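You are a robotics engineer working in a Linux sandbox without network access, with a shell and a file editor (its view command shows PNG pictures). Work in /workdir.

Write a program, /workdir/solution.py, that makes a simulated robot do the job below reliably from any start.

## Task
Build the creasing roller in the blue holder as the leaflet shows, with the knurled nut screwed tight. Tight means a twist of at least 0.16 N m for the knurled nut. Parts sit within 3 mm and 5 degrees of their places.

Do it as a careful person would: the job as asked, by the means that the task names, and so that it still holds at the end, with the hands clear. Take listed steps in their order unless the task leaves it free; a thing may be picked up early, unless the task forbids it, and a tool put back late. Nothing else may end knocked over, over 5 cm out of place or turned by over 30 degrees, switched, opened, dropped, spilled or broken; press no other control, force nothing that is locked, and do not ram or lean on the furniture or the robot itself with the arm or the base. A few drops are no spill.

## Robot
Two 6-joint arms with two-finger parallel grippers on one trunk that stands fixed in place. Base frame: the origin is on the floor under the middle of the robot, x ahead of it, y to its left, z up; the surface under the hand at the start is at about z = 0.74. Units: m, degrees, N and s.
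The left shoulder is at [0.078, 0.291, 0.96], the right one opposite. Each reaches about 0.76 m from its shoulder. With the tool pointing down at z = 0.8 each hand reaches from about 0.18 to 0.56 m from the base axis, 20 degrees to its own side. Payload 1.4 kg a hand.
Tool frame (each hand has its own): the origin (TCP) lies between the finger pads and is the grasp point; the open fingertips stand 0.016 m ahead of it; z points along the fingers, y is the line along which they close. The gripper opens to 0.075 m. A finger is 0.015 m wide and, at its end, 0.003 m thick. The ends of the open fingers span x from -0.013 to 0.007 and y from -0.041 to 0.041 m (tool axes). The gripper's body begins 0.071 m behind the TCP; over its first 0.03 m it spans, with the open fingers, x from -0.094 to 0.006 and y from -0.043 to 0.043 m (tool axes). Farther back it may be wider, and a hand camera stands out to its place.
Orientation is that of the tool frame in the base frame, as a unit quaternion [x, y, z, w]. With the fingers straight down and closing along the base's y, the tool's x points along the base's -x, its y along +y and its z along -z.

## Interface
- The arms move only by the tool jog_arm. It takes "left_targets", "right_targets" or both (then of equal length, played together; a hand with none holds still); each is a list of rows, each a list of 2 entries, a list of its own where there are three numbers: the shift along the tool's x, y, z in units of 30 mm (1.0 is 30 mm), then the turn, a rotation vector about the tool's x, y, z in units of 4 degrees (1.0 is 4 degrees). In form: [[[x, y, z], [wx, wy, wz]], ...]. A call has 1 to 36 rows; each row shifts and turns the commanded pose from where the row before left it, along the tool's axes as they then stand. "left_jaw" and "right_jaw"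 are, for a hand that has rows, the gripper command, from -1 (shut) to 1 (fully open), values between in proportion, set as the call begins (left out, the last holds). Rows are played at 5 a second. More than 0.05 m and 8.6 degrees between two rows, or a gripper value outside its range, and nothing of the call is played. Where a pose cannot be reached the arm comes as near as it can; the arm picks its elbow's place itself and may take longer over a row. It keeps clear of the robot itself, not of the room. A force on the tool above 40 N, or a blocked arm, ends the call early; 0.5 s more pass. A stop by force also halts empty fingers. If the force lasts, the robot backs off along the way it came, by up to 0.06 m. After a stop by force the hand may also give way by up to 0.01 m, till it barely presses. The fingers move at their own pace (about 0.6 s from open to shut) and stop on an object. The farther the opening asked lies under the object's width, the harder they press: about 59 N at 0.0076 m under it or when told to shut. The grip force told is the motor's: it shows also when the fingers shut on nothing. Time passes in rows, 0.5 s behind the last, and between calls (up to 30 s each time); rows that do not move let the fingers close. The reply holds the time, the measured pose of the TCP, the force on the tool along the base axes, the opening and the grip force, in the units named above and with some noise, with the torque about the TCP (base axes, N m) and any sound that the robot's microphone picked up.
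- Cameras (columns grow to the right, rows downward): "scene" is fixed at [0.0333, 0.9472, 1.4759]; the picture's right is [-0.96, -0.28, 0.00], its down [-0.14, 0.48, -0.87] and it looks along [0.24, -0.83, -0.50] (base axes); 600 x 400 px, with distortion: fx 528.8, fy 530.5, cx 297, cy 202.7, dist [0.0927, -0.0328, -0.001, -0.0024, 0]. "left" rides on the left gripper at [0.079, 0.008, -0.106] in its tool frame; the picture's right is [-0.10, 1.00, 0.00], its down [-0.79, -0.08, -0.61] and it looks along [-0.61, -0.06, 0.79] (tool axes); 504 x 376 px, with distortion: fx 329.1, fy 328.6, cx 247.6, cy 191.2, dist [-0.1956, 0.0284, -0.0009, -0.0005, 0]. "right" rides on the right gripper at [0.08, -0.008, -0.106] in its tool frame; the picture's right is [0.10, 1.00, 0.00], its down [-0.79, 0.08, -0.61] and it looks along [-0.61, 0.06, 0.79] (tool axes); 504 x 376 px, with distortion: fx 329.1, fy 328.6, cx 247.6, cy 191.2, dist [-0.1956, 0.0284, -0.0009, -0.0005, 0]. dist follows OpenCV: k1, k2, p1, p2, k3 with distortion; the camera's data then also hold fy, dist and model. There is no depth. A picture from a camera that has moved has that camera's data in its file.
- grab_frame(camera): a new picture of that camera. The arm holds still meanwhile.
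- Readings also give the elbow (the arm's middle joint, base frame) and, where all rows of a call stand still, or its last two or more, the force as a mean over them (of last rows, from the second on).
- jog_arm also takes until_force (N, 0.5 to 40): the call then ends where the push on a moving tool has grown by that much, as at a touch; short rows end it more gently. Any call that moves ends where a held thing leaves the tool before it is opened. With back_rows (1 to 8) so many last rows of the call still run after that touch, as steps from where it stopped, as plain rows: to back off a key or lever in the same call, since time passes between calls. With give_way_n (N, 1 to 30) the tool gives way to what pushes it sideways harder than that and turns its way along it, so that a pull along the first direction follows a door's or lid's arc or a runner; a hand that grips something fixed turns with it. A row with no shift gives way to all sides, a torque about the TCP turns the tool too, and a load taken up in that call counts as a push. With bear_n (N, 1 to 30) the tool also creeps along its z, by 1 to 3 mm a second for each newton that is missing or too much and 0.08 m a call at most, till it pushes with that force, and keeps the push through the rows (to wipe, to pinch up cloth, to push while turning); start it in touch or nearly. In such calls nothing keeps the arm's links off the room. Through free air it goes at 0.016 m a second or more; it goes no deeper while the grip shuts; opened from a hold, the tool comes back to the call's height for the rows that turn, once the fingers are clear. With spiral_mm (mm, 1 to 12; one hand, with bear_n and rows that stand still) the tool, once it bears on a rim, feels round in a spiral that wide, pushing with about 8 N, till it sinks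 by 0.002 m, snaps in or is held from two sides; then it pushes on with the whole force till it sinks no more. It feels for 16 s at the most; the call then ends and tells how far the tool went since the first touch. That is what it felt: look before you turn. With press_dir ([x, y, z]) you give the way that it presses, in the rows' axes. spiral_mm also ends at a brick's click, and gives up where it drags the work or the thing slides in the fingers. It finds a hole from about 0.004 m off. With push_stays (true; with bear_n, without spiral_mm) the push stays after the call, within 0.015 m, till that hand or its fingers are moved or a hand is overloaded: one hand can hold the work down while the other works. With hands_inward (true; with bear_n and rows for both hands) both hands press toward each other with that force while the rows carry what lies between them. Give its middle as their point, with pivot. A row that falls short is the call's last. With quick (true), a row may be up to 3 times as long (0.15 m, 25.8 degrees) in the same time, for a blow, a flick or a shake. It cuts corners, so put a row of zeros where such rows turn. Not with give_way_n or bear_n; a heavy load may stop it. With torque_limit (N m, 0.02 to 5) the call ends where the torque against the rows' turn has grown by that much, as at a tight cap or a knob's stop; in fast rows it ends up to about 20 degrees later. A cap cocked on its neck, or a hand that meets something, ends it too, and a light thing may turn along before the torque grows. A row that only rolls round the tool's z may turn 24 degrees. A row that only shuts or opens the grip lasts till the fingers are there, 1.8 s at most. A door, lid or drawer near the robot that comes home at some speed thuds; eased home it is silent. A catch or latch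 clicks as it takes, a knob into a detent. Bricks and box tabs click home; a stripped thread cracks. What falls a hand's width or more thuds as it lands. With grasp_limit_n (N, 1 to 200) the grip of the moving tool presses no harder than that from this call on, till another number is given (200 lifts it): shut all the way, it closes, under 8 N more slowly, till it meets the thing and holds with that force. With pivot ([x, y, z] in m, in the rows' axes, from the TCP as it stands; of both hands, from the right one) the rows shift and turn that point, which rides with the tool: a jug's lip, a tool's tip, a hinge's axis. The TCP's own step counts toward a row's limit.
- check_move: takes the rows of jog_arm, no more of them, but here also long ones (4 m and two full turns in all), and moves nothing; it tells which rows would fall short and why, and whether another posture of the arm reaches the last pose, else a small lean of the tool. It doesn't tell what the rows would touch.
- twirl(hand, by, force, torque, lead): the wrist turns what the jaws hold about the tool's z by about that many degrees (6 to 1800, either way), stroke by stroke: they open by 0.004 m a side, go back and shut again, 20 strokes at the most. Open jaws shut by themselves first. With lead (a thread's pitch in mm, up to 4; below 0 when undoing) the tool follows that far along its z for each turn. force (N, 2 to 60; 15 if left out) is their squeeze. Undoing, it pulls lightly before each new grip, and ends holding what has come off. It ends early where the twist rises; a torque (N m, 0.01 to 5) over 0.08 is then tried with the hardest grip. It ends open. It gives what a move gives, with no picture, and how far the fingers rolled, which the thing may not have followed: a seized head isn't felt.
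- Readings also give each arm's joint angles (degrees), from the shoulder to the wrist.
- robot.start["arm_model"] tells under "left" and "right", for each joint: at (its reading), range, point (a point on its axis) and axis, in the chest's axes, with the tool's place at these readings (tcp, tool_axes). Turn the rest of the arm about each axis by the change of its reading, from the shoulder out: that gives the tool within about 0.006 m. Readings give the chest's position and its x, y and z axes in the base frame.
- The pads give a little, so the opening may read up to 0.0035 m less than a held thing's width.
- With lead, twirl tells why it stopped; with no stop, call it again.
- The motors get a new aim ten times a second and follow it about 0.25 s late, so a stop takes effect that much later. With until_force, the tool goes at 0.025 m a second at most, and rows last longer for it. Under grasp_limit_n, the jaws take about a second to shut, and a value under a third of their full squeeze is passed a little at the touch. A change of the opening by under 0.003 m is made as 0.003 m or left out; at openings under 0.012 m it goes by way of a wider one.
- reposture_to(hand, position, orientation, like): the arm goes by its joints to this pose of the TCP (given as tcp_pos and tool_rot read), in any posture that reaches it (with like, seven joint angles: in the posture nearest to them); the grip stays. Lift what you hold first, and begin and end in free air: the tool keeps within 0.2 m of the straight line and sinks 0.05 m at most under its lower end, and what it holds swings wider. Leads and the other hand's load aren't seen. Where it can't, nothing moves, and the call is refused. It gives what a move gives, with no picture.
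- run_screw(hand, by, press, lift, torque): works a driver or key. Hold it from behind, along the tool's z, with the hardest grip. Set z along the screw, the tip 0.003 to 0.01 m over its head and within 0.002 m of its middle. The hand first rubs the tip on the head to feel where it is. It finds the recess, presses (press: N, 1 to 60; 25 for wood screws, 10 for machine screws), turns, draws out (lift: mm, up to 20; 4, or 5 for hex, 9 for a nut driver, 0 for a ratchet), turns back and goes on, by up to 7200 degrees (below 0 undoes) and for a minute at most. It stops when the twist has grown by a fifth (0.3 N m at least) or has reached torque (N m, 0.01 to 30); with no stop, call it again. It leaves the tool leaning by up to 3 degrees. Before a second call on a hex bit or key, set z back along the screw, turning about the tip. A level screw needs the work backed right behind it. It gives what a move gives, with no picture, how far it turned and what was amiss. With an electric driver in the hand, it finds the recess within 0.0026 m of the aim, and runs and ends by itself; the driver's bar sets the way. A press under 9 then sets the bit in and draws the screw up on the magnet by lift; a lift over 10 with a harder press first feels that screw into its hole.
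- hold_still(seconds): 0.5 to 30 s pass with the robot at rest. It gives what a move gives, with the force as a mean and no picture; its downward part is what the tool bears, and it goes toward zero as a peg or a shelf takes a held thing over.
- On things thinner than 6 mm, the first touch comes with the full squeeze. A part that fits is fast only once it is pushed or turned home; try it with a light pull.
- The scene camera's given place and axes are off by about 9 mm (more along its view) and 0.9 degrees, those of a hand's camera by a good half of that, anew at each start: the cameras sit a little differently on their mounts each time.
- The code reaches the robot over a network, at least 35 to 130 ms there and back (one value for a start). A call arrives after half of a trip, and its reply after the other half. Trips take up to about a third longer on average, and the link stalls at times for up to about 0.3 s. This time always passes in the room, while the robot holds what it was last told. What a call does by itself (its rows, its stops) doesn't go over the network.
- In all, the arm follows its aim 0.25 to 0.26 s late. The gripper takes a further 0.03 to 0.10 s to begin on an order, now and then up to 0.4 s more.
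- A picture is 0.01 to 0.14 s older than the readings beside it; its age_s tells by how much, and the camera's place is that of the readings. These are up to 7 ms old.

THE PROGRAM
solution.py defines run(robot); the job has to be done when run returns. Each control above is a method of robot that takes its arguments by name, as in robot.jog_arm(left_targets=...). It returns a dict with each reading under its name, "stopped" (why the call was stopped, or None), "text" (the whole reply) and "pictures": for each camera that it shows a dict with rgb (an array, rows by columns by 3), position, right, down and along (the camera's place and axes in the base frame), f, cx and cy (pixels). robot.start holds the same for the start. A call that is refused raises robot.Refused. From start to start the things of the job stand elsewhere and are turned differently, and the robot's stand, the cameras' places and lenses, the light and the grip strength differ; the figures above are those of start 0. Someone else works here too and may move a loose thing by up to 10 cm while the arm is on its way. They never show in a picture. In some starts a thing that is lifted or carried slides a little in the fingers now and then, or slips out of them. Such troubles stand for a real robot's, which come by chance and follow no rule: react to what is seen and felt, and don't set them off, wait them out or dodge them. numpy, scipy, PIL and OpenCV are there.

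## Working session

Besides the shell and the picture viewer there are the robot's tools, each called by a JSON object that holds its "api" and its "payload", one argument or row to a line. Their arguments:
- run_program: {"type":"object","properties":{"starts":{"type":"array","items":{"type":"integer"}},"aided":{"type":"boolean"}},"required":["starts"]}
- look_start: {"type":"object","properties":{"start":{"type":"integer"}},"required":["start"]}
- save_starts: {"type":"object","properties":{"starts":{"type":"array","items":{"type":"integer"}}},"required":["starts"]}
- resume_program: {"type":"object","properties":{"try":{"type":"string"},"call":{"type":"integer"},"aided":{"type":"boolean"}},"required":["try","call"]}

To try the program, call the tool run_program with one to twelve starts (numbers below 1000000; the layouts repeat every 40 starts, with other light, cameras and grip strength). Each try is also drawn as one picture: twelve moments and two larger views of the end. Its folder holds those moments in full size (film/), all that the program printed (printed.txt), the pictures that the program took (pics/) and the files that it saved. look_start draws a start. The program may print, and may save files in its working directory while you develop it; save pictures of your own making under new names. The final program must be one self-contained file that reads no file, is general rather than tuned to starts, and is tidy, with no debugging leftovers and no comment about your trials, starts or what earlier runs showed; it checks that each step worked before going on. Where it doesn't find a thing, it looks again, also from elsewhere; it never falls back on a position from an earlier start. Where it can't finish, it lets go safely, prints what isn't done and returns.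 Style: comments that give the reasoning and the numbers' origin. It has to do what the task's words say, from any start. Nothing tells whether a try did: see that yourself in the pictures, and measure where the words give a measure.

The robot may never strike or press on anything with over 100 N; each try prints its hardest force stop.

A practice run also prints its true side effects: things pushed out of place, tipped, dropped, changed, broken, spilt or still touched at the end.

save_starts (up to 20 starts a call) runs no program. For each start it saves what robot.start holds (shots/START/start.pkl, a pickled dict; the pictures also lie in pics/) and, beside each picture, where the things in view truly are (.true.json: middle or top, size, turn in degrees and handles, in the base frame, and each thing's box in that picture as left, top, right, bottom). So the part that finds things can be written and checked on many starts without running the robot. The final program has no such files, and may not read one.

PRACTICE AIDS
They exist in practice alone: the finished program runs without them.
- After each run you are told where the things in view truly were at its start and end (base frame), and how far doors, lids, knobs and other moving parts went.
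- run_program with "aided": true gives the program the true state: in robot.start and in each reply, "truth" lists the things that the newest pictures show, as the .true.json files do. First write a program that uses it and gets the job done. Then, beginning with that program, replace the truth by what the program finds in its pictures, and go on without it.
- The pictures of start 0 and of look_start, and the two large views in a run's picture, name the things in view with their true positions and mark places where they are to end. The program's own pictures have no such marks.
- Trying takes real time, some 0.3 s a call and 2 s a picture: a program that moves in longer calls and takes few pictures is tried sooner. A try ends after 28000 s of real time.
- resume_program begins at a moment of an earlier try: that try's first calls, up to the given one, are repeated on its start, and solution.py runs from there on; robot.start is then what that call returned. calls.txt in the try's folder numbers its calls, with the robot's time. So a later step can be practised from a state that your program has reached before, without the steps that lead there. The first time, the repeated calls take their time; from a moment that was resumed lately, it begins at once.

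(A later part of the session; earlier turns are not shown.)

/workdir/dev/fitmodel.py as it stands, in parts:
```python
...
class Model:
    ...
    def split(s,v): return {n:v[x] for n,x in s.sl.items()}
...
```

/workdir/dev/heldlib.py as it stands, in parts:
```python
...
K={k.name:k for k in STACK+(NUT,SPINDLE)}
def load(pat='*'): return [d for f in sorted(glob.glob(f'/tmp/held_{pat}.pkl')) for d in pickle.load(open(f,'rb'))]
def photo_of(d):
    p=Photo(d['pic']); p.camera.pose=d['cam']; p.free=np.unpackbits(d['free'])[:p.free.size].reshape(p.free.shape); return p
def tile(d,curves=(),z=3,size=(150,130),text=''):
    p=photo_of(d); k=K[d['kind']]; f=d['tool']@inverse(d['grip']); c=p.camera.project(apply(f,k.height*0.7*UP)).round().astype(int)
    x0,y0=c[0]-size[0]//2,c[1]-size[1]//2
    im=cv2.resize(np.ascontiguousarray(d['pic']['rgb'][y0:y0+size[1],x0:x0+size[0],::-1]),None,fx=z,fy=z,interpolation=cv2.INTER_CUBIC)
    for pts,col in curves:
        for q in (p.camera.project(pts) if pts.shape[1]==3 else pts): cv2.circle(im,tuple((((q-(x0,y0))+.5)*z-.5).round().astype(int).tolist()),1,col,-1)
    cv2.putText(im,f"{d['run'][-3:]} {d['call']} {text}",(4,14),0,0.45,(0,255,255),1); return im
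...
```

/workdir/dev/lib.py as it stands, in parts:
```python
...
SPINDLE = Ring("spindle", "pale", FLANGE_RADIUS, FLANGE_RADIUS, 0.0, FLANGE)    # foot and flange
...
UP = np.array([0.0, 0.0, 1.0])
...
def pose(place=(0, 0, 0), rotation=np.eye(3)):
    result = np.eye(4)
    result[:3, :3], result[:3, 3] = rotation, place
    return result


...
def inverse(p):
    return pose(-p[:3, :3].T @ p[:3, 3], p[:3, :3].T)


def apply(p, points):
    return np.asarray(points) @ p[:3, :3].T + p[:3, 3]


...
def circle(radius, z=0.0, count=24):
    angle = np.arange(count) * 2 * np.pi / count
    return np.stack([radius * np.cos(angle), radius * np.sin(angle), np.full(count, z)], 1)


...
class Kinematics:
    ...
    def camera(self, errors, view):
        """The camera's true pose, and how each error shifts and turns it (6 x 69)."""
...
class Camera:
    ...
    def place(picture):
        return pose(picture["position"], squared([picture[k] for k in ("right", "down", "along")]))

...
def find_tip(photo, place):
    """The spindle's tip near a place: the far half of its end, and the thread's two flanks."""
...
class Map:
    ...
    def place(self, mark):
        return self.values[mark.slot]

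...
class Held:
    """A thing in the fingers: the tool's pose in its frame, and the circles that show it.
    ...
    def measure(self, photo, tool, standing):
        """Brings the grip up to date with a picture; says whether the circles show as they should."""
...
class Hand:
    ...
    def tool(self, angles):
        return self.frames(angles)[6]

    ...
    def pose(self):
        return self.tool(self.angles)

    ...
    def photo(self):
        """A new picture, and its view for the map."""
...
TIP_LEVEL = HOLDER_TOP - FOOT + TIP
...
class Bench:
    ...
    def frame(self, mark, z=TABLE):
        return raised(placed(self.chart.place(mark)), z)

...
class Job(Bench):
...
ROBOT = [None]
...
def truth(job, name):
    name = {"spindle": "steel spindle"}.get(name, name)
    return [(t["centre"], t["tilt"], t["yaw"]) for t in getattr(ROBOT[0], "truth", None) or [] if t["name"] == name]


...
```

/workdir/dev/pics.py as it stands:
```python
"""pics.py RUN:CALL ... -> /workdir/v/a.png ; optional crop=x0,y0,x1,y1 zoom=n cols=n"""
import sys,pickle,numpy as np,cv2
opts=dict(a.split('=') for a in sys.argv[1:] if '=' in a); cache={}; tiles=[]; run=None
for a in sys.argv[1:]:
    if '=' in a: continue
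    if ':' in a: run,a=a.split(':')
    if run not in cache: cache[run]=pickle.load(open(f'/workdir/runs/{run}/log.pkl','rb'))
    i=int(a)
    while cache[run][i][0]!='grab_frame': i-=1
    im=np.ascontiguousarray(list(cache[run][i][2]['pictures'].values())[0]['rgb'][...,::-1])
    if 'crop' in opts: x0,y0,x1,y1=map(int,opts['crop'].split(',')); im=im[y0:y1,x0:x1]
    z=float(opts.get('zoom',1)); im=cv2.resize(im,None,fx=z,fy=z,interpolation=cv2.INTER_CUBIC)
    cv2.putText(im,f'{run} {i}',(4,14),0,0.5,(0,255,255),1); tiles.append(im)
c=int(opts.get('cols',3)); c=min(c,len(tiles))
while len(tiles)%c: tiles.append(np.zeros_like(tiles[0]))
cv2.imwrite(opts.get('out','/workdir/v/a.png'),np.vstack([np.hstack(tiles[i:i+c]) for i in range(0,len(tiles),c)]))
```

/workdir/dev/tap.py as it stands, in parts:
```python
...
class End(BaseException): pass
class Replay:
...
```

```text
truly, parts that move: gusset envelope right flap turns from 90 (shut) to 0 (open) degrees: -0 at the start, -0 to -0 on the way, -0 at the end; gusset envelope right gusset turns from 90 (shut) to 0 (open) degrees: -0 at the start, -0 to -0 on the way, -0 at the end; gusset envelope bottom flap turns from 90 (shut) to 0 (open) degrees: 0 at the start, 0 to 0 on the way, 0 at the end; gusset envelope bottom gusset turns from 90 (shut) to 0 (open) degrees: 0 at the start, 0 to 0 on the way, 0 at the end; gusset envelope top gusset turns from 90 (shut) to 0 (open) degrees: 0 at the start, 0 to 0 on the way, 0 at the end; gusset envelope top flap turns from 90 (shut) to 0 (open) degrees: 0 at the start, 0 to 0 on the way, 0 at the end; gusset envelope tab turns from 90 (shut) to 0 (open) degrees: 0 at the start, 0 to 0 on the way, 0 at the end; gusset envelope left gusset turns from 90 (shut) to 0 (open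) degrees: -0 at the start, -0 to -0 on the way, -0 at the end
The creasing roller is built and its nut is tight.

start 221: the program ran to its end; ended at 810 s after 464 calls; force stops 0; side effects: none; picture: runs/032_start221/film.png
truly, at the start (base frame, m): steel spindle middle [0.486, 0.103, 0.824], turned -66.0 degrees; feed wheel middle [0.234, -0.01, 0.749], turned -151.0 degrees; short spacer middle [0.52, -0.106, 0.748], turned -52.0 degrees; creasing wheel middle [0.393, 0.089, 0.747], turned 2.0 degrees; long spacer middle [0.259, 0.092, 0.756], turned -32.0 degrees; creasing wheel middle [0.317, -0.101, 0.747], turned -115.0 degrees; steel collar middle [0.528, -0.046, 0.746], turned 151.0 degrees; knurled nut middle [0.483, -0.329, 0.747], turned -124.0 degrees; spindle block middle [0.486, 0.103, 0.755], turned -66.0 degrees; gusset envelope right flap middle [0.349, 0.331, 0.741], turned to -0.0 degrees (shut 90.0, open 0.0); gusset envelope right gusset middle [0.349, 0.36, 0.741], turned to -0.0 degrees (shut 90.0, open 0.0); leaflet middle [0.696, -0.036, 0.873], turned -99.0 degrees; gusset envelope bottom flap middle [0.233, 0.45, 0.741], turned to 0.0 degrees (shut 90.0, open 0.0); gusset envelope bottom gusset middle [0.281, 0.45, 0.741], turned to 0.0 degrees (shut 90.0, open 0.0); gusset envelope middle [0.349, 0.45, 0.741], turned -90.0 degrees
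truly, at the end (base frame, m): steel spindle middle [0.387, -0.05, 0.828], turned -93.0 degrees; feed wheel middle [0.387, -0.05, 0.789], turned 154.0 degrees; short spacer middle [0.387, -0.05, 0.806], turned -56.0 degrees; creasing wheel middle [0.387, -0.05, 0.821], turned 1.0 degrees; long spacer middle [0.387, -0.05, 0.844], turned -53.0 degrees; creasing wheel middle [0.387, -0.05, 0.867], turned -66.0 degrees; steel collar middle [0.387, -0.05, 0.88], turned 140.0 degrees; knurled nut middle [0.387, -0.05, 0.894], turned -87.0 degrees; spindle block middle [0.484, 0.104, 0.755], turned -66.0 degrees
truly, parts that move: gusset envelope right flap turns from 90 (shut) to 0 (open) degrees: -0 at the start, -0 to -0 on the way, -0 at the end; gusset envelope right gusset turns from 90 (shut) to 0 (open) degrees: -0 at the start, -0 to -0 on the way, -0 at the end; gusset envelope bottom flap turns from 90 (shut) to 0 (open) degrees: 0 at the start, 0 to 0 on the way, 0 at the end; gusset envelope bottom gusset turns from 90 (shut) to 0 (open) degrees: 0 at the start, 0 to 0 on the way, 0 at the end; gusset envelope top gusset turns from 90 (shut) to 0 (open) degrees: 0 at the start, 0 to 0 on the way, 0 at the end; gusset envelope top flap turns from 90 (shut) to 0 (open) degrees: 0 at the start, 0 to 0 on the way, 0 at the end; gusset envelope tab turns from 90 (shut) to 0 (open) degrees: 0 at the start, 0 to 0 on the way, 0 at the end; gusset envelope left gusset turns from 90 (shut) to 0 (open) degrees: -0 at the start, -0 to -0 on the way, -0 at the end
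Trying again: the long spacer slipped out of the fingers.
The creasing roller is built and its nut is tight.

start 222: the program ran to its end; ended at 807 s after 490 calls; force stops 0; side effects: none; picture: runs/032_start222/film.png
truly, at the start (base frame, m): steel spindle middle [0.495, 0.221, 0.824], turned -66.0 degrees; feed wheel middle [0.392, 0.26, 0.749], turned -176.0 degrees; short spacer middle [0.332, -0.136, 0.748], turned 85.0 degrees; creasing wheel middle [0.391, -0.232, 0.747], turned 61.0 degrees; long spacer middle [0.283, 0.156, 0.756], turned 167.0 degrees; creasing wheel middle [0.329, 0.065, 0.747], turned 45.0 degrees; steel collar middle [0.514, 0.086, 0.746], turned -2.0 degrees; knurled nut middle [0.477, -0.028, 0.747], turned 46.0 degrees; spindle block middle [0.495, 0.221, 0.755], turned -66.0 degrees; gusset envelope right flap middle [0.399, 0.431, 0.741], turned to -0.0 degrees (shut 90.0, open 0.0); gusset envelope right gusset middle [0.399, 0.46, 0.741], turned to -0.0 degrees (shut 90.0, open 0.0); gusset envelope bottom gusset middle [0.331, 0.55, 0.741], turned to 0.0 degrees (shut 90.0, open 0.0); gusset envelope middle [0.399, 0.55, 0.741], turned -90.0 degrees; gusset envelope bottom flap middle [0.283, 0.55, 0.741], turned to 0.0 degrees (shut 90.0, open 0.0); gusset envelope top gusset middle [0.469, 0.55, 0.741], turned to 0.0 degrees (shut 90.0, open 0.0)
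truly, at the end (base frame, m): steel spindle middle [0.437, 0.05, 0.828], turned -93.0 degrees; feed wheel middle [0.438, 0.05, 0.789], turned 153.0 degrees; short spacer middle [0.437, 0.05, 0.806], turned 102.0 degrees; creasing wheel middle [0.437, 0.05, 0.821], turned 88.0 degrees; long spacer middle [0.437, 0.05, 0.844], turned -179.0 degrees; creasing wheel middle [0.437, 0.05, 0.867], turned 19.0 degrees; steel collar middle [0.437, 0.05, 0.88], turned -19.0 degrees; knurled nut middle [0.437, 0.05, 0.894], turned 32.0 degrees; gusset envelope right flap middle [0.399, 0.431, 0.741], turned to -0.0 degrees (shut 90.0, open 0.0); gusset envelope right gusset middle [0.399, 0.46, 0.741], turned to -0.0 degrees (shut 90.0, open 0.0); gusset envelope bottom flap middle [0.283, 0.55, 0.741], turned to 0.0 degrees (shut 90.0, open 0.0); gusset envelope bottom gusset middle [0.331, 0.55, 0.741], turned to 0.0 degrees (shut 90.0, open 0.0); gusset envelope middle [0.399, 0.55, 0.741], turned -90.0 degrees; spindle block middle [0.491, 0.222, 0.755], turned -66.0 degrees; gusset envelope top gusset middle [0.469, 0.55, 0.741], turned to 0.0 degrees (shut 90.0, open 0.0); gusset envelope left gusset middle [0.399, 0.64, 0.741], turned to -0.0 degrees (shut 90.0, open 0.0)
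truly, parts that move: gusset envelope right flap turns from 90 (shut) to 0 (open) degrees: -0 at the start, -0 to -0 on the way, -0 at the end; gusset envelope right gusset turns from 90 (shut) to 0 (open) degrees: -0 at the start, -0 to -0 on the way, -0 at the end; gusset envelope bottom gusset turns from 90 (shut) to 0 (open) degrees: 0 at the start, 0 to 0 on the way, 0 at the end; gusset envelope bottom flap turns from 90 (shut) to 0 (open) degrees: 0 at the start, 0 to 0 on the way, 0 at the end; gusset envelope top gusset turns from 90 (shut) to 0 (open) degrees: 0 at the start, 0 to 0 on the way, 0 at the end; gusset envelope top flap turns from 90 (shut) to 0 (open) degrees: 0 at the start, 0 to 0 on the way, 0 at the end; gusset envelope tab turns from 90 (shut) to 0 (open) degrees: 0 at the start, 0 to 0 on the way, 0 at the end; gusset envelope left gusset turns from 90 (shut) to 0 (open) degrees: -0 at the start, -0 to -0 on the way, -0 at the end
The creasing roller is built and its nut is tight.

start 223: the program ran to its end; ended at 896 s after 509 calls; force stops 0; side effects: none; picture: runs/032_start223/film.png
truly, at the start (base frame, m): steel spindle middle [0.469, 0.129, 0.824], turned -61.0 degrees; feed wheel middle [0.568, 0.073, 0.749], turned 46.0 degrees; short spacer middle [0.362, 0.026, 0.748], turned -136.0 degrees; creasing wheel middle [0.552, -0.327, 0.747], turned 146.0 degrees; long spacer middle [0.596, -0.036, 0.756], turned 80.0 degrees; creasing wheel middle [0.431, 0.008, 0.747], turned -128.0 degrees; steel collar middle [0.325, -0.254, 0.746], turned -11.0 degrees; knurled nut middle [0.545, -0.237, 0.747], turned 108.0 degrees; spindle block middle [0.469, 0.129, 0.755], turned -61.0 degrees; gusset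 envelope right flap middle [0.449, 0.331, 0.741], turned to -0.0 degrees (shut 90.0, open 0.0); gusset envelope right gusset middle [0.449, 0.36, 0.741], turned to -0.0 degrees (shut 90.0, open 0.0); gusset envelope bottom flap middle [0.333, 0.45, 0.741], turned to 0.0 degrees (shut 90.0, open 0.0); gusset envelope bottom gusset middle [0.381, 0.45, 0.741], turned to 0.0 degrees (shut 90.0, open 0.0); gusset envelope middle [0.449, 0.45, 0.741], turned -90.0 degrees; gusset envelope top gusset middle [0.519, 0.45, 0.741], turned to 0.0 degrees (shut 90.0, open 0.0)
truly, at the end (base frame, m): steel spindle middle [0.487, -0.05, 0.828], turned -93.0 degrees; feed wheel middle [0.487, -0.049, 0.789], turned 28.0 degrees; short spacer middle [0.487, -0.05, 0.806], turned -155.0 degrees; creasing wheel middle [0.487, -0.05, 0.867], turned 180.0 degrees; long spacer middle [0.487, -0.05, 0.844], turned 66.0 degrees; creasing wheel middle [0.487, -0.05, 0.821], turned -136.0 degrees; steel collar middle [0.487, -0.05, 0.88], turned -5.0 degrees; knurled nut middle [0.487, -0.05, 0.894], turned 128.0 degrees; gusset envelope bottom flap middle [0.333, 0.45, 0.741], turned to 0.0 degrees (shut 90.0, open 0.0); gusset envelope bottom gusset middle [0.381, 0.45, 0.741], turned to 0.0 degrees (shut 90.0, open 0.0); gusset envelope right gusset middle [0.449, 0.36, 0.741], turned to -0.0 degrees (shut 90.0, open 0.0); gusset envelope right flap middle [0.449, 0.331, 0.741], turned to -0.0 degrees (shut 90.0, open 0.0); gusset envelope middle [0.449, 0.45, 0.741], turned -90.0 degrees; gusset envelope left gusset middle [0.449, 0.54, 0.741], turned to -0.0 degrees (shut 90.0, open 0.0); gusset envelope left flap middle [0.449, 0.569, 0.741], turned to -0.0 degrees (shut 90.0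, open 0.0); gusset envelope top gusset middle [0.519, 0.45, 0.741], turned to 0.0 degrees (shut 90.0, open 0.0)
truly, parts that move: gusset envelope right flap turns from 90 (shut) to 0 (open) degrees: -0 at the start, -0 to -0 on the way, -0 at the end; gusset envelope right gusset turns from 90 (shut) to 0 (open) degrees: -0 at the start, -0 to -0 on the way, -0 at the end; gusset envelope bottom flap turns from 90 (shut) to 0 (open) degrees: 0 at the start, 0 to 0 on the way, 0 at the end; gusset envelope bottom gusset turns from 90 (shut) to 0 (open) degrees: 0 at the start, 0 to 0 on the way, 0 at the end; gusset envelope top gusset turns from 90 (shut) to 0 (open) degrees: 0 at the start, 0 to 0 on the way, 0 at the end; gusset envelope top flap turns from 90 (shut) to 0 (open) degrees: 0 at the start, 0 to 0 on the way, 0 at the end; gusset envelope left gusset turns from 90 (shut) to 0 (open) degrees: -0 at the start, -0 to -0 on the way, -0 at the end; gusset envelope left flap turns from 90 (shut) to 0 (open) degrees: -0 at the start, -0 to -0 on the way, -0 at the end
The creasing roller is built and its nut is tight.

start 224: the program ran to its end; ended at 779 s after 464 calls; force stops 0; side effects: none; picture: runs/032_start224/film.png
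truly, at the start (base frame, m): steel spindle middle [0.375, 0.154, 0.824], turned -76.0 degrees; feed wheel middle [0.306, 0.271, 0.749], turned 73.0 degrees; short spacer middle [0.328, 0.062, 0.748], turned -101.0 degrees; creasing wheel middle [0.213, -0.119, 0.747], turned 53.0 degrees; long spacer middle [0.379, -0.097, 0.756], turned -84.0 degrees; creasing wheel middle [0.394, -0.194, 0.747], turned 129.0 degrees; steel collar middle [0.443, -0.096, 0.746], turned -121.0 degrees; knurled nut middle [0.265, 0.157, 0.747], turned 84.0 degrees; spindle block middle [0.375, 0.154, 0.755], turned -76.0 degrees; gusset envelope right flap middle [0.349, 0.381, 0.741], turned to -0.0 degrees (shut 90.0, open 0.0); leaflet middle [0.655, -0.05, 0.873], turned -83.0 degrees; gusset envelope right gusset middle [0.349, 0.41, 0.741], turned to -0.0 degrees (shut 90.0, open 0.0); gusset envelope bottom gusset middle [0.281, 0.5, 0.741], turned to 0.0 degrees (shut 90.0, open 0.0); gusset envelope middle [0.349, 0.5, 0.741], turned -90.0 degrees; gusset envelope bottom flap middle [0.233, 0.5, 0.741], turned to 0.0 degrees (shut 90.0, open 0.0)
truly, at the end (base frame, m): steel spindle middle [0.387, 0.0, 0.828], turned -93.0 degrees; feed wheel middle [0.387, 0.0, 0.789], turned 49.0 degrees; short spacer middle [0.387, 0.0, 0.806], turned -146.0 degrees; creasing wheel middle [0.387, 0.001, 0.867], turned 57.0 degrees; long spacer middle [0.387, 0.001, 0.844], turned -64.0 degrees; creasing wheel middle [0.387, 0.0, 0.821], turned 150.0 degrees; steel collar middle [0.387, 0.0, 0.88], turned -109.0 degrees; knurled nut middle [0.387, 0.0, 0.894], turned 56.0 degrees; gusset envelope right flap middle [0.349, 0.381, 0.741], turned to -0.0 degrees (shut 90.0, open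 0.0); gusset envelope right gusset middle [0.349, 0.41, 0.741], turned to -0.0 degrees (shut 90.0, open 0.0); gusset envelope bottom flap middle [0.233, 0.5, 0.741], turned to 0.0 degrees (shut 90.0, open 0.0); gusset envelope bottom gusset middle [0.281, 0.5, 0.741], turned to 0.0 degrees (shut 90.0, open 0.0); gusset envelope middle [0.349, 0.5, 0.741], turned -90.0 degrees; gusset envelope top gusset middle [0.419, 0.5, 0.741], turned to 0.0 degrees (shut 90.0, open 0.0); gusset envelope left gusset middle [0.349, 0.59, 0.741], turned to -0.0 degrees (shut 90.0, open 0.0); gusset envelope top flap middle [0.455, 0.5, 0.741], turned to 0.0 degrees (shut 90.0, open 0.0)
truly, parts that move: gusset envelope right flap turns from 90 (shut) to 0 (open) degrees: -0 at the start, -0 to -0 on the way, -0 at the end; gusset envelope right gusset turns from 90 (shut) to 0 (open) degrees: -0 at the start, -0 to -0 on the way, -0 at the end; gusset envelope bottom gusset turns from 90 (shut) to 0 (open) degrees: 0 at the start, 0 to 0 on the way, 0 at the end; gusset envelope bottom flap turns from 90 (shut) to 0 (open) degrees: 0 at the start, 0 to 0 on the way, 0 at the end; gusset envelope top gusset turns from 90 (shut) to 0 (open) degrees: 0 at the start, 0 to 0 on the way, 0 at the end; gusset envelope top flap turns from 90 (shut) to 0 (open) degrees: 0 at the start, 0 to 0 on the way, 0 at the end; gusset envelope tab turns from 90 (shut) to 0 (open) degrees: 0 at the start, 0 to 0 on the way, 0 at the end; gusset envelope left gusset turns from 90 (shut) to 0 (open) degrees: -0 at the start, -0 to -0 on the way, -0 at the end
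The creasing roller is built and its nut is tight.

start 225: the program ran to its end; ended at 825 s after 463 calls; force stops 0; side effects: none; picture: runs/032_start225/film.png
truly, at the start (base frame, m): steel spindle middle [0.428, 0.126, 0.824], turned -81.0 degrees; feed wheel middle [0.275, 0.171, 0.749], turned -34.0 degrees; short spacer middle [0.542, 0.064, 0.748], turned -125.0 degrees; creasing wheel middle [0.283, -0.009, 0.747], turned -89.0 degrees; long spacer middle [0.363, -0.019, 0.756], turned 31.0 degrees; creasing wheel middle [0.533, 0.123, 0.747], turned -179.0 degrees; steel collar middle [0.524, -0.086, 0.746], turned 134.0 degrees; knurled nut middle [0.31, -0.191, 0.747], turned 126.0 degrees; spindle block middle [0.428, 0.126, 0.755], turned -81.0 degrees; gusset envelope right flap middle [0.399, 0.381, 0.741], turned to -0.0 degrees (shut 90.0, open 0.0); gusset envelope right gusset middle [0.399, 0.41, 0.741], turned to -0.0 degrees (shut 90.0, open 0.0); leaflet middle [0.723, 0.008, 0.873], turned -77.0 degrees
truly, at the end (base frame, m): steel spindle middle [0.437, 0.0, 0.828], turned -93.0 degrees; feed wheel middle [0.437, 0.0, 0.789], turned -64.0 degrees; short spacer middle [0.437, 0.001, 0.806], turned -122.0 degrees; creasing wheel middle [0.437, 0.0, 0.867], turned -106.0 degrees; long spacer middle [0.437, 0.001, 0.844], turned 53.0 degrees; creasing wheel middle [0.437, 0.0, 0.821], turned 159.0 degrees; steel collar middle [0.437, 0.0, 0.88], turned 144.0 degrees; knurled nut middle [0.437, 0.0, 0.894], turned 122.0 degrees; gusset envelope bottom flap middle [0.283, 0.5, 0.741], turned to 0.0 degrees (shut 90.0, open 0.0); gusset envelope bottom gusset middle [0.331, 0.5, 0.741], turned to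 0.0 degrees (shut 90.0, open 0.0); gusset envelope right flap middle [0.399, 0.381, 0.741], turned to -0.0 degrees (shut 90.0, open 0.0); gusset envelope right gusset middle [0.399, 0.41, 0.741], turned to -0.0 degrees (shut 90.0, open 0.0); gusset envelope middle [0.399, 0.5, 0.741], turned -90.0 degrees; gusset envelope top gusset middle [0.469, 0.5, 0.741], turned to 0.0 degrees (shut 90.0, open 0.0); gusset envelope left gusset middle [0.399, 0.59, 0.741], turned to -0.0 degrees (shut 90.0, open 0.0); gusset envelope top flap middle [0.504, 0.5, 0.741], turned to 0.0 degrees (shut 90.0, open 0.0)
truly, parts that move: gusset envelope right flap turns from 90 (shut) to 0 (open) degrees: -0 at the start, -0 to -0 on the way, -0 at the end; gusset envelope right gusset turns from 90 (shut) to 0 (open) degrees: -0 at the start, -0 to -0 on the way, -0 at the end; gusset envelope bottom flap turns from 90 (shut) to 0 (open) degrees: 0 at the start, 0 to 0 on the way, 0 at the end; gusset envelope bottom gusset turns from 90 (shut) to 0 (open) degrees: 0 at the start, 0 to 0 on the way, 0 at the end; gusset envelope top gusset turns from 90 (shut) to 0 (open) degrees: 0 at the start, 0 to 0 on the way, 0 at the end; gusset envelope top flap turns from 90 (shut) to 0 (open) degrees: 0 at the start, 0 to 0 on the way, 0 at the end; gusset envelope tab turns from 90 (shut) to 0 (open) degrees: 0 at the start, 0 to 0 on the way, 0 at the end; gusset envelope left gusset turns from 90 (shut) to 0 (open) degrees: -0 at the start, -0 to -0 on the way, -0 at the end
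The creasing roller is built and its nut is tight.
```

```bash
cd /workdir; cat > dev/scan.sh <<'E'
#!/bin/bash
# scan.sh RUNPREFIX
cd /workdir/runs
for k in "on the tip" stray "not there" hunting slipped felt "tip False"; do grep -H "$k" $1*/notes.txt | sed 's/\/notes.txt//' | cut -c1-110; done
grep -H "stopped" $1*/notes.txt | grep -v "torque grew" | cut -c1-150
python - $1 <<'P'
import sys,re,glob
for f in sorted(glob.glob(sys.argv[1]+'*/notes.txt')):
    for l in open(f):
        m=re.match(r'(\d+)\s+held \[([^\]]*)\] ([0-9.]+)',l)
        if m:
            v=list(map(float,m.group(2).split()))
            if abs(v[2])>0.3 or float(m.group(3))<0.7: print(f[:-10],l[:190].rstrip())
        m=re.match(r'\d+\s+sits [a-z ]+([0-9.]+)',l)
        if m and float(m.group(1))<0.9: print(f[:-10],l[:100].rstrip())
        m=re.match(r'\d+\s+down \[([^\]]*)\]',l)
        if m and max(map(float,m.group(1).split()))>2: print(f[:-10],l[:100].rstrip())
        if re.match(r'\d+ [a-z ]+ (left|right) .*\[',l): print(f[:-10],l[:100].rstrip())
P
E
bash dev/scan.sh 032; sed -n '/checkpoint 7/,$p' runs/032_start217/notes.txt | cut -c1-200
```

```text
032_start214:345   on the tip
032_start214:357   on the tip
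032_start214:369   on the tip
032_start216:150   on the tip
032_start216:161   on the tip
032_start216:171   on the tip
032_start216:381   on the tip
032_start216:395   on the tip
032_start216:406   on the tip
032_start217:149   on the tip
032_start217:286   on the tip
032_start219:372   on the tip
032_start220:101   on the tip
032_start220:116   on the tip
032_start220:129   on the tip
032_start220:146   on the tip
032_start220:160   on the tip
032_start220:173   on the tip
032_start220:190   on the tip
032_start220:206   on the tip
032_start222:351   on the tip
032_start219:55   stray holder
032_start219:72   stray holder
032_start216:34   not there spindle block [ 0.31  0.2  -0.49]
032_start216:206   not there creasing wheel [0.56 0.26 0.  ]
032_start217:350   not there knurled nut [0.43 0.1  0.  ]
032_start217:361   not there knurled nut [0.43 0.1  0.  ]
032_start217:372   not there knurled nut [0.43 0.1  0.  ]
032_start217:383   not there knurled nut [0.43 0.1  0.  ]
032_start217:394   not there knurled nut [0.43 0.1  0.  ]
032_start217:405   not there knurled nut [0.43 0.1  0.  ]
032_start217:416   not there knurled nut [0.43 0.1  0.  ]
032_start217:427   not there knurled nut [0.43 0.1  0.  ]
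032_start218:285   not there steel collar [ 0.2  -0.01  0.  ]
032_start216:34   hunting spindle block left
032_start216:37   hunting spindle block right
032_start216:41   hunting spindle block left
032_start217:351   hunting knurled nut right
032_start217:362   hunting knurled nut right
032_start217:373   hunting knurled nut right
032_start217:384   hunting knurled nut right
032_start217:395   hunting knurled nut right
032_start217:406   hunting knurled nut right
032_start217:417   hunting knurled nut right
032_start218:285   hunting steel collar right
032_start218:289   hunting steel collar left
032_start218:293   hunting steel collar left
032_start221:192   hunting long spacer right
032_start219:185 the creasing wheel slipped out of the fingers
032_start221:190 the long spacer slipped out of the fingers
032_start220:61   felt -13.768070303749491
032_start216:221   tip False [ 1.05 -0.04  0.  ] [385.86 100.04 904.4 ] [([0.387, 0.1, 0.828], 0, -90.0)]
032_start223:351   tip False [ 0.58 -0.46  0.  ] [486.26 -45.34 904.4 ] [([0.487, -0.05, 0.828], 0, -90.0)]
032_start219/notes.txt:185   stopped: stopped in row 7 (left hand): the held thing left the tool; the commanded pose is now the measured one
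032_start220/notes.txt:61   stopped: stopped in row 3 (left hand): it sank and bears again, or is held from two sides; the commanded pose is now the m
032_start221/notes.txt:190   stopped: stopped in row 8 (right hand): the held thing left the tool; the commanded pose is now the measured one
032_start215 46   held [-0.26  0.03 -2.02 -0.55 12.83] 0.875 at [486.91  54.06 803.99] [([0.489, 0.052, 0.881], 1, -90.0)]
032_start215 272   sits creasing wheel 0.89 1.0 [([0.487, 0.05, 0.867], 0, -161.0), ([0.487, 0.05, 0.821], 0, 114
032_start218 216   held [ 0.23  0.01 -2.63 -0.81 12.94  6.4 ] 0.9 at [407.9   20.97 923.56] [([0.408, 0.021, 0.939], 0, -148.0)]
032_start218 281 steel collar left 3.15 -10 [ 0.28 -0.01  0.74]
032_start218 296 steel collar left 3.12 -20 [ 0.28 -0.01  0.74]
032_start219 50   held [-0.32 -0.31 -5.25 -1.36 13.02] 0.85 at [434.68 101.27 801.02] [([0.435, 0.102, 0.881], 1, -180.0)]
032_start221 43   held [-0.01 -0.07  0.   -0.   12.83] 0.625 at [478.44 103.83 781.65] [([0.482, 0.105, 0.858], 2, -66.0)]
032_start221 260   held [ 0.14  0.07 -0.93 -3.05 20.84  6.43] 0.95 at [386.21 -53.53 907.09] [([0.388, -0.05, 0.821], 0, 5.0), ([0.388, -0.051, 0.913], 3, -62.0)]
032_start222 302   held [-0.4  -0.02 -0.32 -4.3  15.89  6.4 ] 0.8375 at [456.95  80.13 926.29] [([0.456, 0.079, 0.932], 4, -14.0)]
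032_start223 204 long spacer right 2.7 35 [0.31 0.   0.74]
032_start224 45   held [ 0.1   0.22  0.   -0.   12.86] 0.625 at [369.63 156.79 786.59] [([0.371, 0.155, 0.863], 1, -76.0)]
032_start224 221 creasing wheel right 3.1 -10 [0.28 0.   0.74]
344 checkpoint 7 None
344 knurled nut left 2.07 30 None
350   not there knurled nut [0.43 0.1  0.  ]
351   hunting knurled nut right
355 knurled nut left 2.07 30 None
361   not there knurled nut [0.43 0.1  0.  ]
362   hunting knurled nut right
366 knurled nut left 2.07 30 None
372   not there knurled nut [0.43 0.1  0.  ]
373   hunting knurled nut right
377 knurled nut left 2.07 30 None
383   not there knurled nut [0.43 0.1  0.  ]
384   hunting knurled nut right
388 knurled nut left 2.07 30 None
394   not there knurled nut [0.43 0.1  0.  ]
395   hunting knurled nut right
399 knurled nut left 2.07 30 None
405   not there knurled nut [0.43 0.1  0.  ]
406   hunting knurled nut right
410 knurled nut left 2.07 30 None
416   not there knurled nut [0.43 0.1  0.  ]
417   hunting knurled nut right
421 knurled nut left 2.07 30 None
427   not there knurled nut [0.43 0.1  0.  ]
```

```bash
cd /workdir; python dev/pics.py 032_start217:348 032_start217:350 032_start216:34 032_start218:285 032_start216:221 032_start223:351 cols=3; sed -n '/checkpoint 1/,/checkpoint 2/p' runs/032_start220/notes.txt | cut -c1-190; sed -n '1,/checkpoint 1/p' runs/032_start220/notes.txt | cut -c1-190
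```

```text
71 checkpoint 1 None
71 feed wheel right 2.99 30 None
81   grasp 0.0437
82   held [-1.7  -0.54 -0.    0.   20.68  6.44] 0.9125 at [590.54 -14.96 740.73] [([0.593, -0.013, 0.749], 0, -32.0)]
86   held [-0.    0.01 -0.   -0.   20.74  6.41] 0.8875 at [464.65 -16.31 929.29] [([0.468, -0.015, 0.937], 0, -44.0)]
86   tip True [0.88 0.12 0.  ] [485.8  -50.47 904.4 ] [([0.487, -0.05, 0.828], 0, -180.0)]
92   held [-0.01  0.05 -0.    0.   20.66  6.41] 0.9 at [484.44 -51.35 906.63] [([0.488, -0.049, 0.914], 0, -45.0)]
96   aimed [0.34 0.24 2.36]
101   on the tip
108   held [-0.02 -0.02  0.    0.   20.65  6.42] 0.9125 at [486.19 -51.42 909.66] [([0.49, -0.05, 0.917], 0, -45.0)]
111   aimed [0.3  0.26 1.59]
116   on the tip
122   held [ 0.02  0.03 -0.   -0.   20.65  6.41] 0.9125 at [487.29 -49.53 909.35] [([0.491, -0.048, 0.917], 0, -45.0)]
123   aimed [1.46 1.05 4.08]
129   on the tip
132   held [-0.04 -0.04 -0.    0.   20.66  6.41] 0.9125 at [463.99 -18.17 923.33] [([0.468, -0.016, 0.931], 1, -44.0)]
132   tip True [1.09 0.13 0.  ] [485.61 -50.78 904.4 ] [([0.487, -0.05, 0.828], 0, -180.0)]
138   held [ 0.01  0.03  0.    0.   20.66  6.41] 0.925 at [485.02 -52.56 909.72] [([0.489, -0.05, 0.917], 0, -45.0)]
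141   aimed [-1.13 -0.8   3.15]
146   on the tip
151   held [ 0.02 -0.01 -0.   -0.   20.66  6.4 ] 0.925 at [485.74 -50.72 909.67] [([0.49, -0.049, 0.917], 0, -45.0)]
155   aimed [-0.25 -0.32  2.89]
160   on the tip
165   held [ 0.01 -0.01 -0.    0.   20.65  6.39] 0.925 at [485.29 -50.02 910.33] [([0.489, -0.048, 0.918], 0, -45.0)]
168   aimed [-0.87  1.78  3.33]
173   on the tip
176   held [-0.03 -0.01 -0.    0.   20.64  6.37] 0.8875 at [465.82 -16.55 925.49] [([0.47, -0.015, 0.933], 0, -44.0)]
176   tip True [1.15 0.19 0.  ] [485.58 -50.84 904.4 ] [([0.487, -0.05, 0.828], 0, -180.0)]
182   held [ 0.   -0.02 -0.    0.   20.64  6.37] 0.9125 at [485.52 -51.8  910.32] [([0.49, -0.05, 0.918], 0, -44.0)]
185   aimed [ 1.14 -1.58  1.74]
190   on the tip
195   held [ 0.01  0.04  0.   -0.   20.66  6.37] 0.9 at [487.72 -49.59 907.72] [([0.492, -0.048, 0.915], 1, -45.0)]
201   aimed [2.48 1.33 2.79]
206   on the tip
211   held [ 0.01 -0.03  0.   -0.   20.66  6.37] 0.9 at [483.27 -51.91 908.89] [([0.488, -0.05, 0.916], 0, -44.0)]
216   aimed [-2.9  -1.4   4.24]
231   down [-2.44 -1.31] 0.0863
234   sits feed wheel 1.0 1.0 [([0.487, -0.05, 0.789], 0, -45.0)]
234 checkpoint 2 None
575 checkpoint 10 937.8
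30 checkpoint 0 None
30 spindle left 1.81 25
39   grasp 0.0109
40   held [-0.64  0.11 -0.   -0.   12.73] 0.875 at [552.68 139.43 748.48] [([0.554, 0.139, 0.824], 0, -128.0)]
42   held [ 0.12  0.08  0.   -0.   12.77] 0.775 at [545.53 141.39 779.07] [([0.549, 0.141, 0.855], 2, -128.0)]
44   held [-0.22 -0.1  -0.   -0.   12.77] 0.925 at [490.2  -45.96 808.77] [([0.49, -0.047, 0.884], 1, -180.0)]
48   held [-0.03 -0.07  0.   -0.   12.79] 0.875 at [486.71 -48.05 776.03] [([0.488, -0.05, 0.852], 0, -180.0)]
54   aimed [-0.1  -0.46 24.61]
61   stopped: stopped in row 3 (left hand): it sank and bears again, or is held from two sides; the commanded pose is now the measured one
61   felt -13.768070303749491
71   sits spindle 1.0 1.0 [([0.487, -0.05, 0.828], 0, -180.0)]
71 checkpoint 1 None
```

View /workdir/v/a.png

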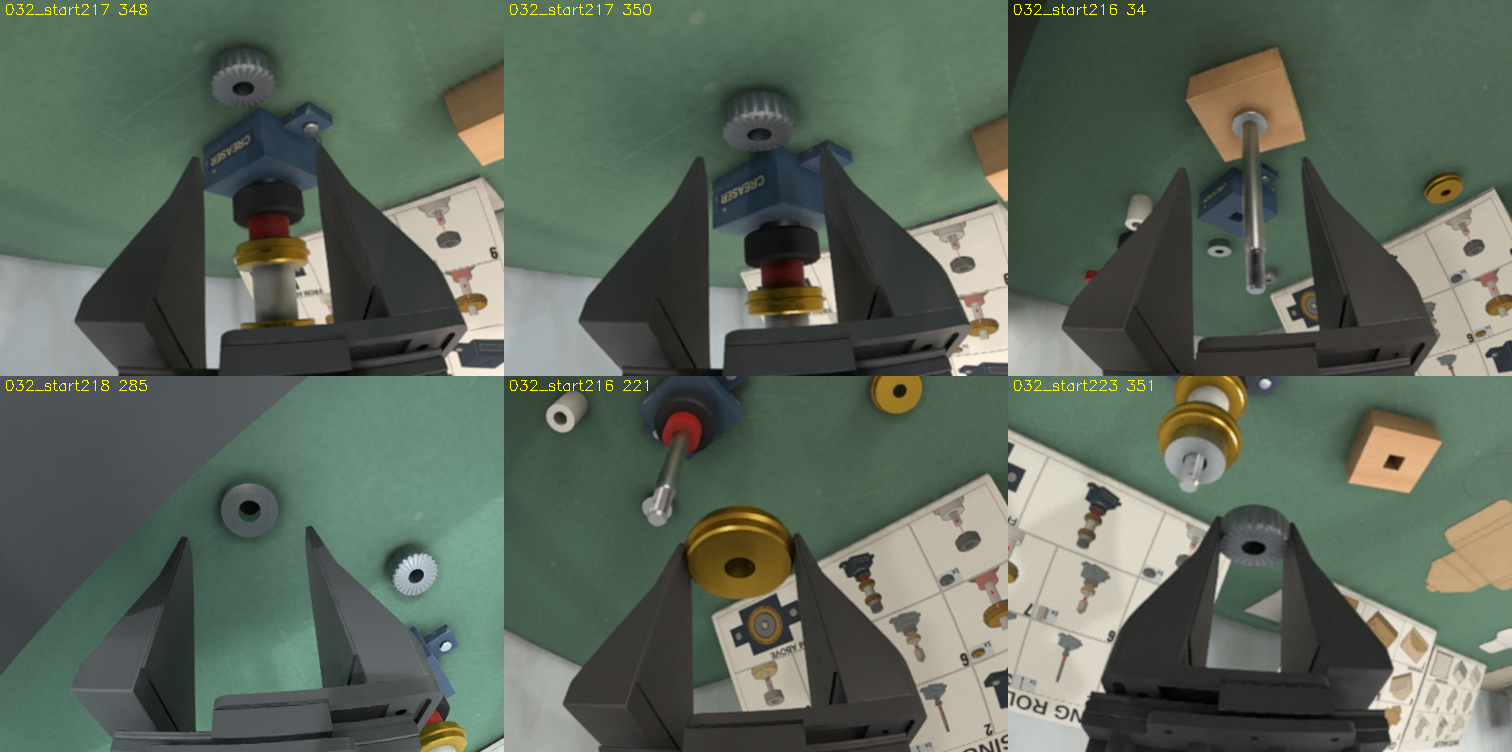

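```bash
cd /tmp; mkdir -p /tmp/old3; cat /workdir/src_v3/[a-z]_*.py > /tmp/old3/lib.py; cp /workdir/dev/lib.py /tmp/lib032.py; mkdir -p /tmp/old4; cp /workdir/dev/lib.py /tmp/old4/lib.py; cat > /workdir/dev/t_heldset.py <<'E'
"""t_heldset.py LIBDIR RUN... replays runs and dumps each Held.measure call -> /tmp/held_RUN.pkl"""
import sys,pickle,copy; sys.path.insert(0,'/workdir/dev'); sys.path.insert(0,sys.argv[1])
import lib; from lib import *
from tap import *
lib.note=lambda *w: None; lib.mark_step=lambda *a: None
orig=Held.measure; init=Job.__init__; J=[None]
def keep(s,r): init(s,r); J[0]=s
Job.__init__=keep
for run in sys.argv[2:]:
    r=Replay(run); lib.ROBOT[0]=r; out=[]
    def spy(self,photo,tool,standing):
        j=J[0]; v=j.chart.views[-1]
        d=dict(run=run,call=len(r.log)-1,kind=self.kind.name,grip=self.grip.copy(),tool=tool.copy(),standing=standing,hand=v.name,
               pic=list(r.log[-1][2]['pictures'].values())[0],cam=photo.camera.pose.copy(),free=np.packbits(photo.free),truth=lib.truth(None,self.kind.name),width=self.width,
               holder=j.chart.place(j.holder).copy(),shift=j.tip_shift.copy(),spindle=lib.truth(None,'spindle'),nsight=len(v.sightings),built=list(j.built))
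        ok=orig(self,photo,tool,standing); d.update(ok=ok,last=self.last,after=self.grip.copy()); out.append(d); return ok
    Held.measure=spy
    lib.Job.screw_nut=lambda s: (_ for _ in ()).throw(End())
    try: lib.run(r)
    except End as e: pass
    pickle.dump(out,open(f'/tmp/held_{run}.pkl','wb')); print(run,len(out),len(r.log),flush=True)
E
export OMP_NUM_THREADS=1 OPENBLAS_NUM_THREADS=1
(python /workdir/dev/t_heldset.py /tmp/old3 $(cd /workdir/runs; ls -d 031*) > /tmp/h1.txt 2>&1 &) ; time python /workdir/dev/t_heldset.py /tmp/old4 $(cd /workdir/runs; ls -d 032*) | grep -c start; cat /tmp/h1.txt | grep -c start
```

```text
Still running in the background as job /tmp/bash_jobs.1000/1c25a63c40e5 (pid 6864).
```

```bash
cd /tmp; cat > t5.py <<'E'
import sys,copy; sys.path.insert(0,'/workdir/dev')
from heldlib import *
D=load(); print(len(D))
R={}
for d in D:
    if not d['standing']: continue
    k=K[d['kind']]; p=photo_of(d); p.free[:]=1; h=Held(k,d['grip'],0); ok=h.measure(p,d['tool'],True)
    tilt=np.degrees(np.arcsin(d['grip'][0,2]))
    R.setdefault(k.name,[]).append([*h.last[0][4:],h.last[1],tilt])
for n,a in R.items():
    a=np.array(a); print(n,len(a),'mean',a.mean(0).round(3),'sd',a.std(0).round(3))
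    if n!='spindle':
        k=K[n]; s=(a[:,0]+a[:,1])/(k.face+k.bore)/1e3; g=(a[:,0]-a[:,1])/s/2-(k.face-k.bore)*500
        print('    scale %.4f sd %.4f  glare %.3f sd %.3f'%(s.mean(),s.std(),g.mean(),g.std()), 'by tilt',[(t,round(s[abs(a[:,3]-t)<5.1].mean(),3)) for t in (0,10,20,30) if (abs(a[:,3]-t)<5.1).any()])
E
python t5.py
```

```text
606
spindle 24 mean [12.81  0.86 16.97] sd [0.06 0.05 4.07]
feed wheel 24 mean [21.07  6.51  0.85 14.36] sd [0.14 0.04 0.06 6.43]
    scale 1.0064 sd 0.0062  glare -0.065 sd 0.026 by tilt [(10, np.float64(1.008)), (20, np.float64(1.004)), (30, np.float64(1.002))]
short spacer 25 mean [12.93  6.39  0.9  14.2 ] sd [0.12 0.05 0.03 7.91]
    scale 0.9960 sd 0.0083  glare -0.021 sd 0.026 by tilt [(10, np.float64(0.998)), (20, np.float64(0.993)), (30, np.float64(0.982))]
creasing wheel 51 mean [20.87  6.47  0.97 14.32] sd [0.1  0.04 0.05 9.36]
    scale 0.9977 sd 0.0047  glare -0.081 sd 0.015 by tilt [(10, np.float64(0.999)), (20, np.float64(0.997)), (30, np.float64(0.994))]
long spacer 28 mean [12.96  6.41  0.89 14.62] sd [0.06 0.05 0.05 6.32]
    scale 0.9988 sd 0.0049  glare -0.020 sd 0.023 by tilt [(10, np.float64(0.999)), (20, np.float64(0.999)), (30, np.float64(0.998))]
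steel collar 23 mean [15.89  6.45  0.93 12.8 ] sd [0.09 0.03 0.02 9.64]
    scale 0.9972 sd 0.0051  glare -0.063 sd 0.016 by tilt [(10, np.float64(0.998)), (20, np.float64(0.996)), (30, np.float64(0.993))]
knurled nut 21 mean [14.46  5.36  0.87 14.81] sd [0.09 0.04 0.04 5.86]
    scale 1.0038 sd 0.0063  glare 0.007 sd 0.015 by tilt [(10, np.float64(1.005)), (20, np.float64(1.003)), (30, np.float64(0.988))]
```

```bash
cd /tmp; cat > t6.py <<'E'
import sys,copy; sys.path.insert(0,'/workdir/dev')
from heldlib import *
RAD={'feed wheel':(21.07,6.51),'short spacer':(12.95,6.40),'creasing wheel':(20.89,6.47),'long spacer':(12.97,6.41),'steel collar':(15.9,6.45),'knurled nut':(14.47,5.36)}
def free3(photo,frame,kind,zs=0.003):
    spokes=circle(1.0,count=40); along=np.tile(np.cross(spokes,UP),(2,1)); r=np.array(RAD[kind.name])/1e3
    def outline(v): return apply(frame,v[:3]+np.vstack([kind.height*UP+x*spokes for x in r+v[3]*np.array([1,-1])])),along@frame[:3,:3].T
    return photo.fit(outline,np.zeros(4),(0.005,0.005,zs,0.00005),(3,2,1.5))
D=load(); out=[]; prev=None
for d in D:
    k=K[d['kind']]
    if k is SPINDLE or not d['ok']: prev=d; continue
    p=photo_of(d); f=d['tool']@inverse(d['after']); pf=copy(p) if 0 else photo_of(d); pf.free[:]=1
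    fit=free3(pf,f,k)
    d['free3']=fit.values
    if d['standing']: st=d; prev=d; continue
    axis=np.r_[d['holder'][:2],TIP_LEVEL]
    if np.linalg.norm((f[:3,3]-axis)[:2])<0.02 or not d['spindle'] or not d['truth']: prev=d; continue
    tip=find_tip(p,axis+d['shift'])
    if tip is None: continue
    t=min(d['truth'],key=lambda t:np.linalg.norm(np.array(t[0])-f[:3,3]))
    if t[1]>1: continue
    true=np.array(t[0]); sp=np.array(d['spindle'][0][0]); tt=np.array([0.387+round((sp[0]-0.387)/0.05)*0.05,round(sp[1]/0.05)*0.05,TIP_LEVEL])
    mid=k.height/2*UP
    out.append(dict(run=d['run'],call=d['call'],kind=k.name,tilt=np.degrees(np.arcsin(d['after'][0,2])),R=f[:3,:3],old=apply(f,mid),new=apply(f,mid+fit.values[:3]),stand=apply(f,mid+st['free3'][:3]),v=fit.values,sv=st['free3'],true=true,tip=tip,tt=tt,axis=axis,eye=p.camera.pose[:3,3],n=d['nsight'],hand=d['hand']))
pickle.dump(out,open('aim.pkl','wb')); print(len(out))
E
python t6.py; cat > t7.py <<'E'
import pickle,numpy as np
np.set_printoptions(precision=2,suppress=True,linewidth=190)
O=pickle.load(open('aim.pkl','rb'))
def rep(name,fn,sel=lambda o:True):
    a=np.array([o['R'].T@fn(o)*1e3 for o in O if sel(o)]); print('%-34s n %d mean'%(name,len(a)),a.mean(0),'sd',a.std(0),'max',abs(a).max(0))
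def iso(o,w=1.0):
    # tip on its ray, nearest to the map axis in a metric where z counts w times
    r=o['tip']-o['eye']; W=np.array([1,1,w])**2; s=((o['axis']-o['tip'])*W)@r/((r*W)@r); return o['tip']+s*r
for sel,nm in ((lambda o:True,'all'),(lambda o:o['tilt']<17,'tilt<17'),(lambda o:o['tilt']>=17,'tilt>=17')):
    print(nm)
    rep('ring old - true',lambda o:o['old']-o['true'],sel); rep('ring new - true',lambda o:o['new']-o['true'],sel)
    rep('new - standing new',lambda o:o['new']-o['stand'],sel)
    rep('tip - true',lambda o:o['tip']-o['tt'],sel); rep('axis - true',lambda o:o['axis']-o['tt'],sel)
    for k in ('old','new','stand'):
        rep(k+' aim plane',lambda o:o[k]-o['true']-(o['tip']-o['tt']),sel)
        rep(k+' aim iso',lambda o:o[k]-o['true']-(iso(o)-o['tt']),sel)
    rep('new aim iso 2',lambda o:o['new']-o['true']-(iso(o,2)-o['tt']),sel)
    rep('new aim iso .5',lambda o:o['new']-o['true']-(iso(o,.5)-o['tt']),sel)
E
python t7.py
```

```text
156
all
ring old - true                    n 156 mean [-0.88  0.17  0.47] sd [2.07 2.05 0.57] max [4.91 5.18 3.63]
ring new - true                    n 156 mean [-0.69  0.17  0.38] sd [1.93 2.06 0.55] max [4.66 5.17 2.05]
new - standing new                 n 156 mean [ 0.02  0.01 -0.02] sd [0.52 0.06 0.52] max [5.15 0.67 5.83]
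tip - true                         n 156 mean [-0.2   0.01  0.  ] sd [1.95 2.05 0.01] max [4.41 5.3  0.03]
axis - true                        n 156 mean [-0.56  0.35  0.  ] sd [1.93 2.06 0.01] max [4.39 5.18 0.03]
old aim plane                      n 156 mean [-0.67  0.15  0.47] sd [0.92 0.46 0.57] max [4.7  1.21 3.6 ]
old aim iso                        n 156 mean [-0.48  0.09  0.25] sd [0.84 0.46 0.56] max [4.25 1.14 3.61]
new aim plane                      n 156 mean [-0.48  0.16  0.38] sd [0.71 0.46 0.55] max [3.2  1.2  2.08]
new aim iso                        n 156 mean [-0.29  0.09  0.17] sd [0.65 0.46 0.53] max [3.19 1.12 2.07]
stand aim plane                    n 156 mean [-0.5   0.15  0.4 ] sd [0.65 0.47 0.59] max [1.96 1.22 3.75]
stand aim iso                      n 156 mean [-0.31  0.08  0.19] sd [0.59 0.46 0.59] max [1.95 1.14 3.76]
new aim iso 2                      n 156 mean [-0.41  0.13  0.3 ] sd [0.68 0.46 0.54] max [3.2  1.17 2.08]
new aim iso .5                     n 156 mean [-0.17  0.05  0.03] sd [0.63 0.46 0.55] max [3.19 1.07 2.06]
tilt<17
ring old - true                    n 108 mean [-0.65  0.12  0.43] sd [1.98 1.94 0.58] max [4.18 5.18 3.63]
ring new - true                    n 108 mean [-0.66  0.11  0.45] sd [1.95 1.94 0.59] max [4.2  5.17 2.05]
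new - standing new                 n 108 mean [ 0.01  0.01 -0.02] sd [0.57 0.07 0.61] max [5.15 0.67 5.83]
tip - true                         n 108 mean [-0.16 -0.07  0.  ] sd [1.98 1.91 0.01] max [4.41 5.3  0.03]
axis - true                        n 108 mean [-0.47  0.27  0.  ] sd [1.95 1.87 0.01] max [3.76 5.13 0.03]
old aim plane                      n 108 mean [-0.48  0.19  0.43] sd [0.65 0.43 0.57] max [2.53 1.21 3.6 ]
old aim iso                        n 108 mean [-0.33  0.13  0.24] sd [0.61 0.44 0.58] max [2.54 1.14 3.61]
new aim plane                      n 108 mean [-0.5   0.18  0.45] sd [0.71 0.44 0.59] max [3.2  1.2  2.08]
new aim iso                        n 108 mean [-0.35  0.13  0.26] sd [0.65 0.45 0.56] max [3.19 1.12 2.07]
stand aim plane                    n 108 mean [-0.51  0.17  0.47] sd [0.62 0.44 0.64] max [1.96 1.22 3.75]
stand aim iso                      n 108 mean [-0.36  0.12  0.28] sd [0.58 0.45 0.65] max [1.95 1.14 3.76]
new aim iso 2                      n 108 mean [-0.44  0.16  0.38] sd [0.69 0.44 0.57] max [3.2  1.17 2.08]
new aim iso .5                     n 108 mean [-0.23  0.08  0.11] sd [0.63 0.46 0.59] max [3.19 1.07 2.06]
tilt>=17
ring old - true                    n 48 mean [-1.39  0.27  0.55] sd [2.18 2.3  0.56] max [4.91 4.85 1.57]
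ring new - true                    n 48 mean [-0.75  0.3   0.23] sd [1.87 2.32 0.42] max [4.66 4.91 1.13]
new - standing new                 n 48 mean [ 0.03  0.01 -0.01] sd [0.38 0.03 0.19] max [1.4  0.13 0.66]
tip - true                         n 48 mean [-0.29  0.2   0.  ] sd [1.89 2.34 0.01] max [4.27 4.86 0.03]
axis - true                        n 48 mean [-0.76  0.55  0.  ] sd [1.87 2.43 0.01] max [4.39 5.18 0.03]
old aim plane                      n 48 mean [-1.1   0.07  0.55] sd [1.24 0.51 0.56] max [4.7  1.1  1.57]
old aim iso                        n 48 mean [-0.8  -0.02  0.29] sd [1.15 0.48 0.5 ] max [4.25 1.08 1.26]
new aim plane                      n 48 mean [-0.46  0.1   0.22] sd [0.69 0.51 0.42] max [1.98 1.05 1.15]
new aim iso                        n 48 mean [-0.16  0.01 -0.03] sd [0.62 0.47 0.38] max [1.44 1.03 1.01]
stand aim plane                    n 48 mean [-0.48  0.1   0.24] sd [0.69 0.51 0.41] max [1.91 1.14 1.08]
stand aim iso                      n 48 mean [-0.19  0.01 -0.02] sd [0.61 0.48 0.37] max [1.79 1.12 0.83]
new aim iso 2                      n 48 mean [-0.32  0.06  0.11] sd [0.65 0.49 0.4 ] max [1.67 1.02 0.98]
new aim iso .5                     n 48 mean [-0.03 -0.03 -0.16] sd [0.61 0.46 0.4 ] max [1.47 1.04 1.22]
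```

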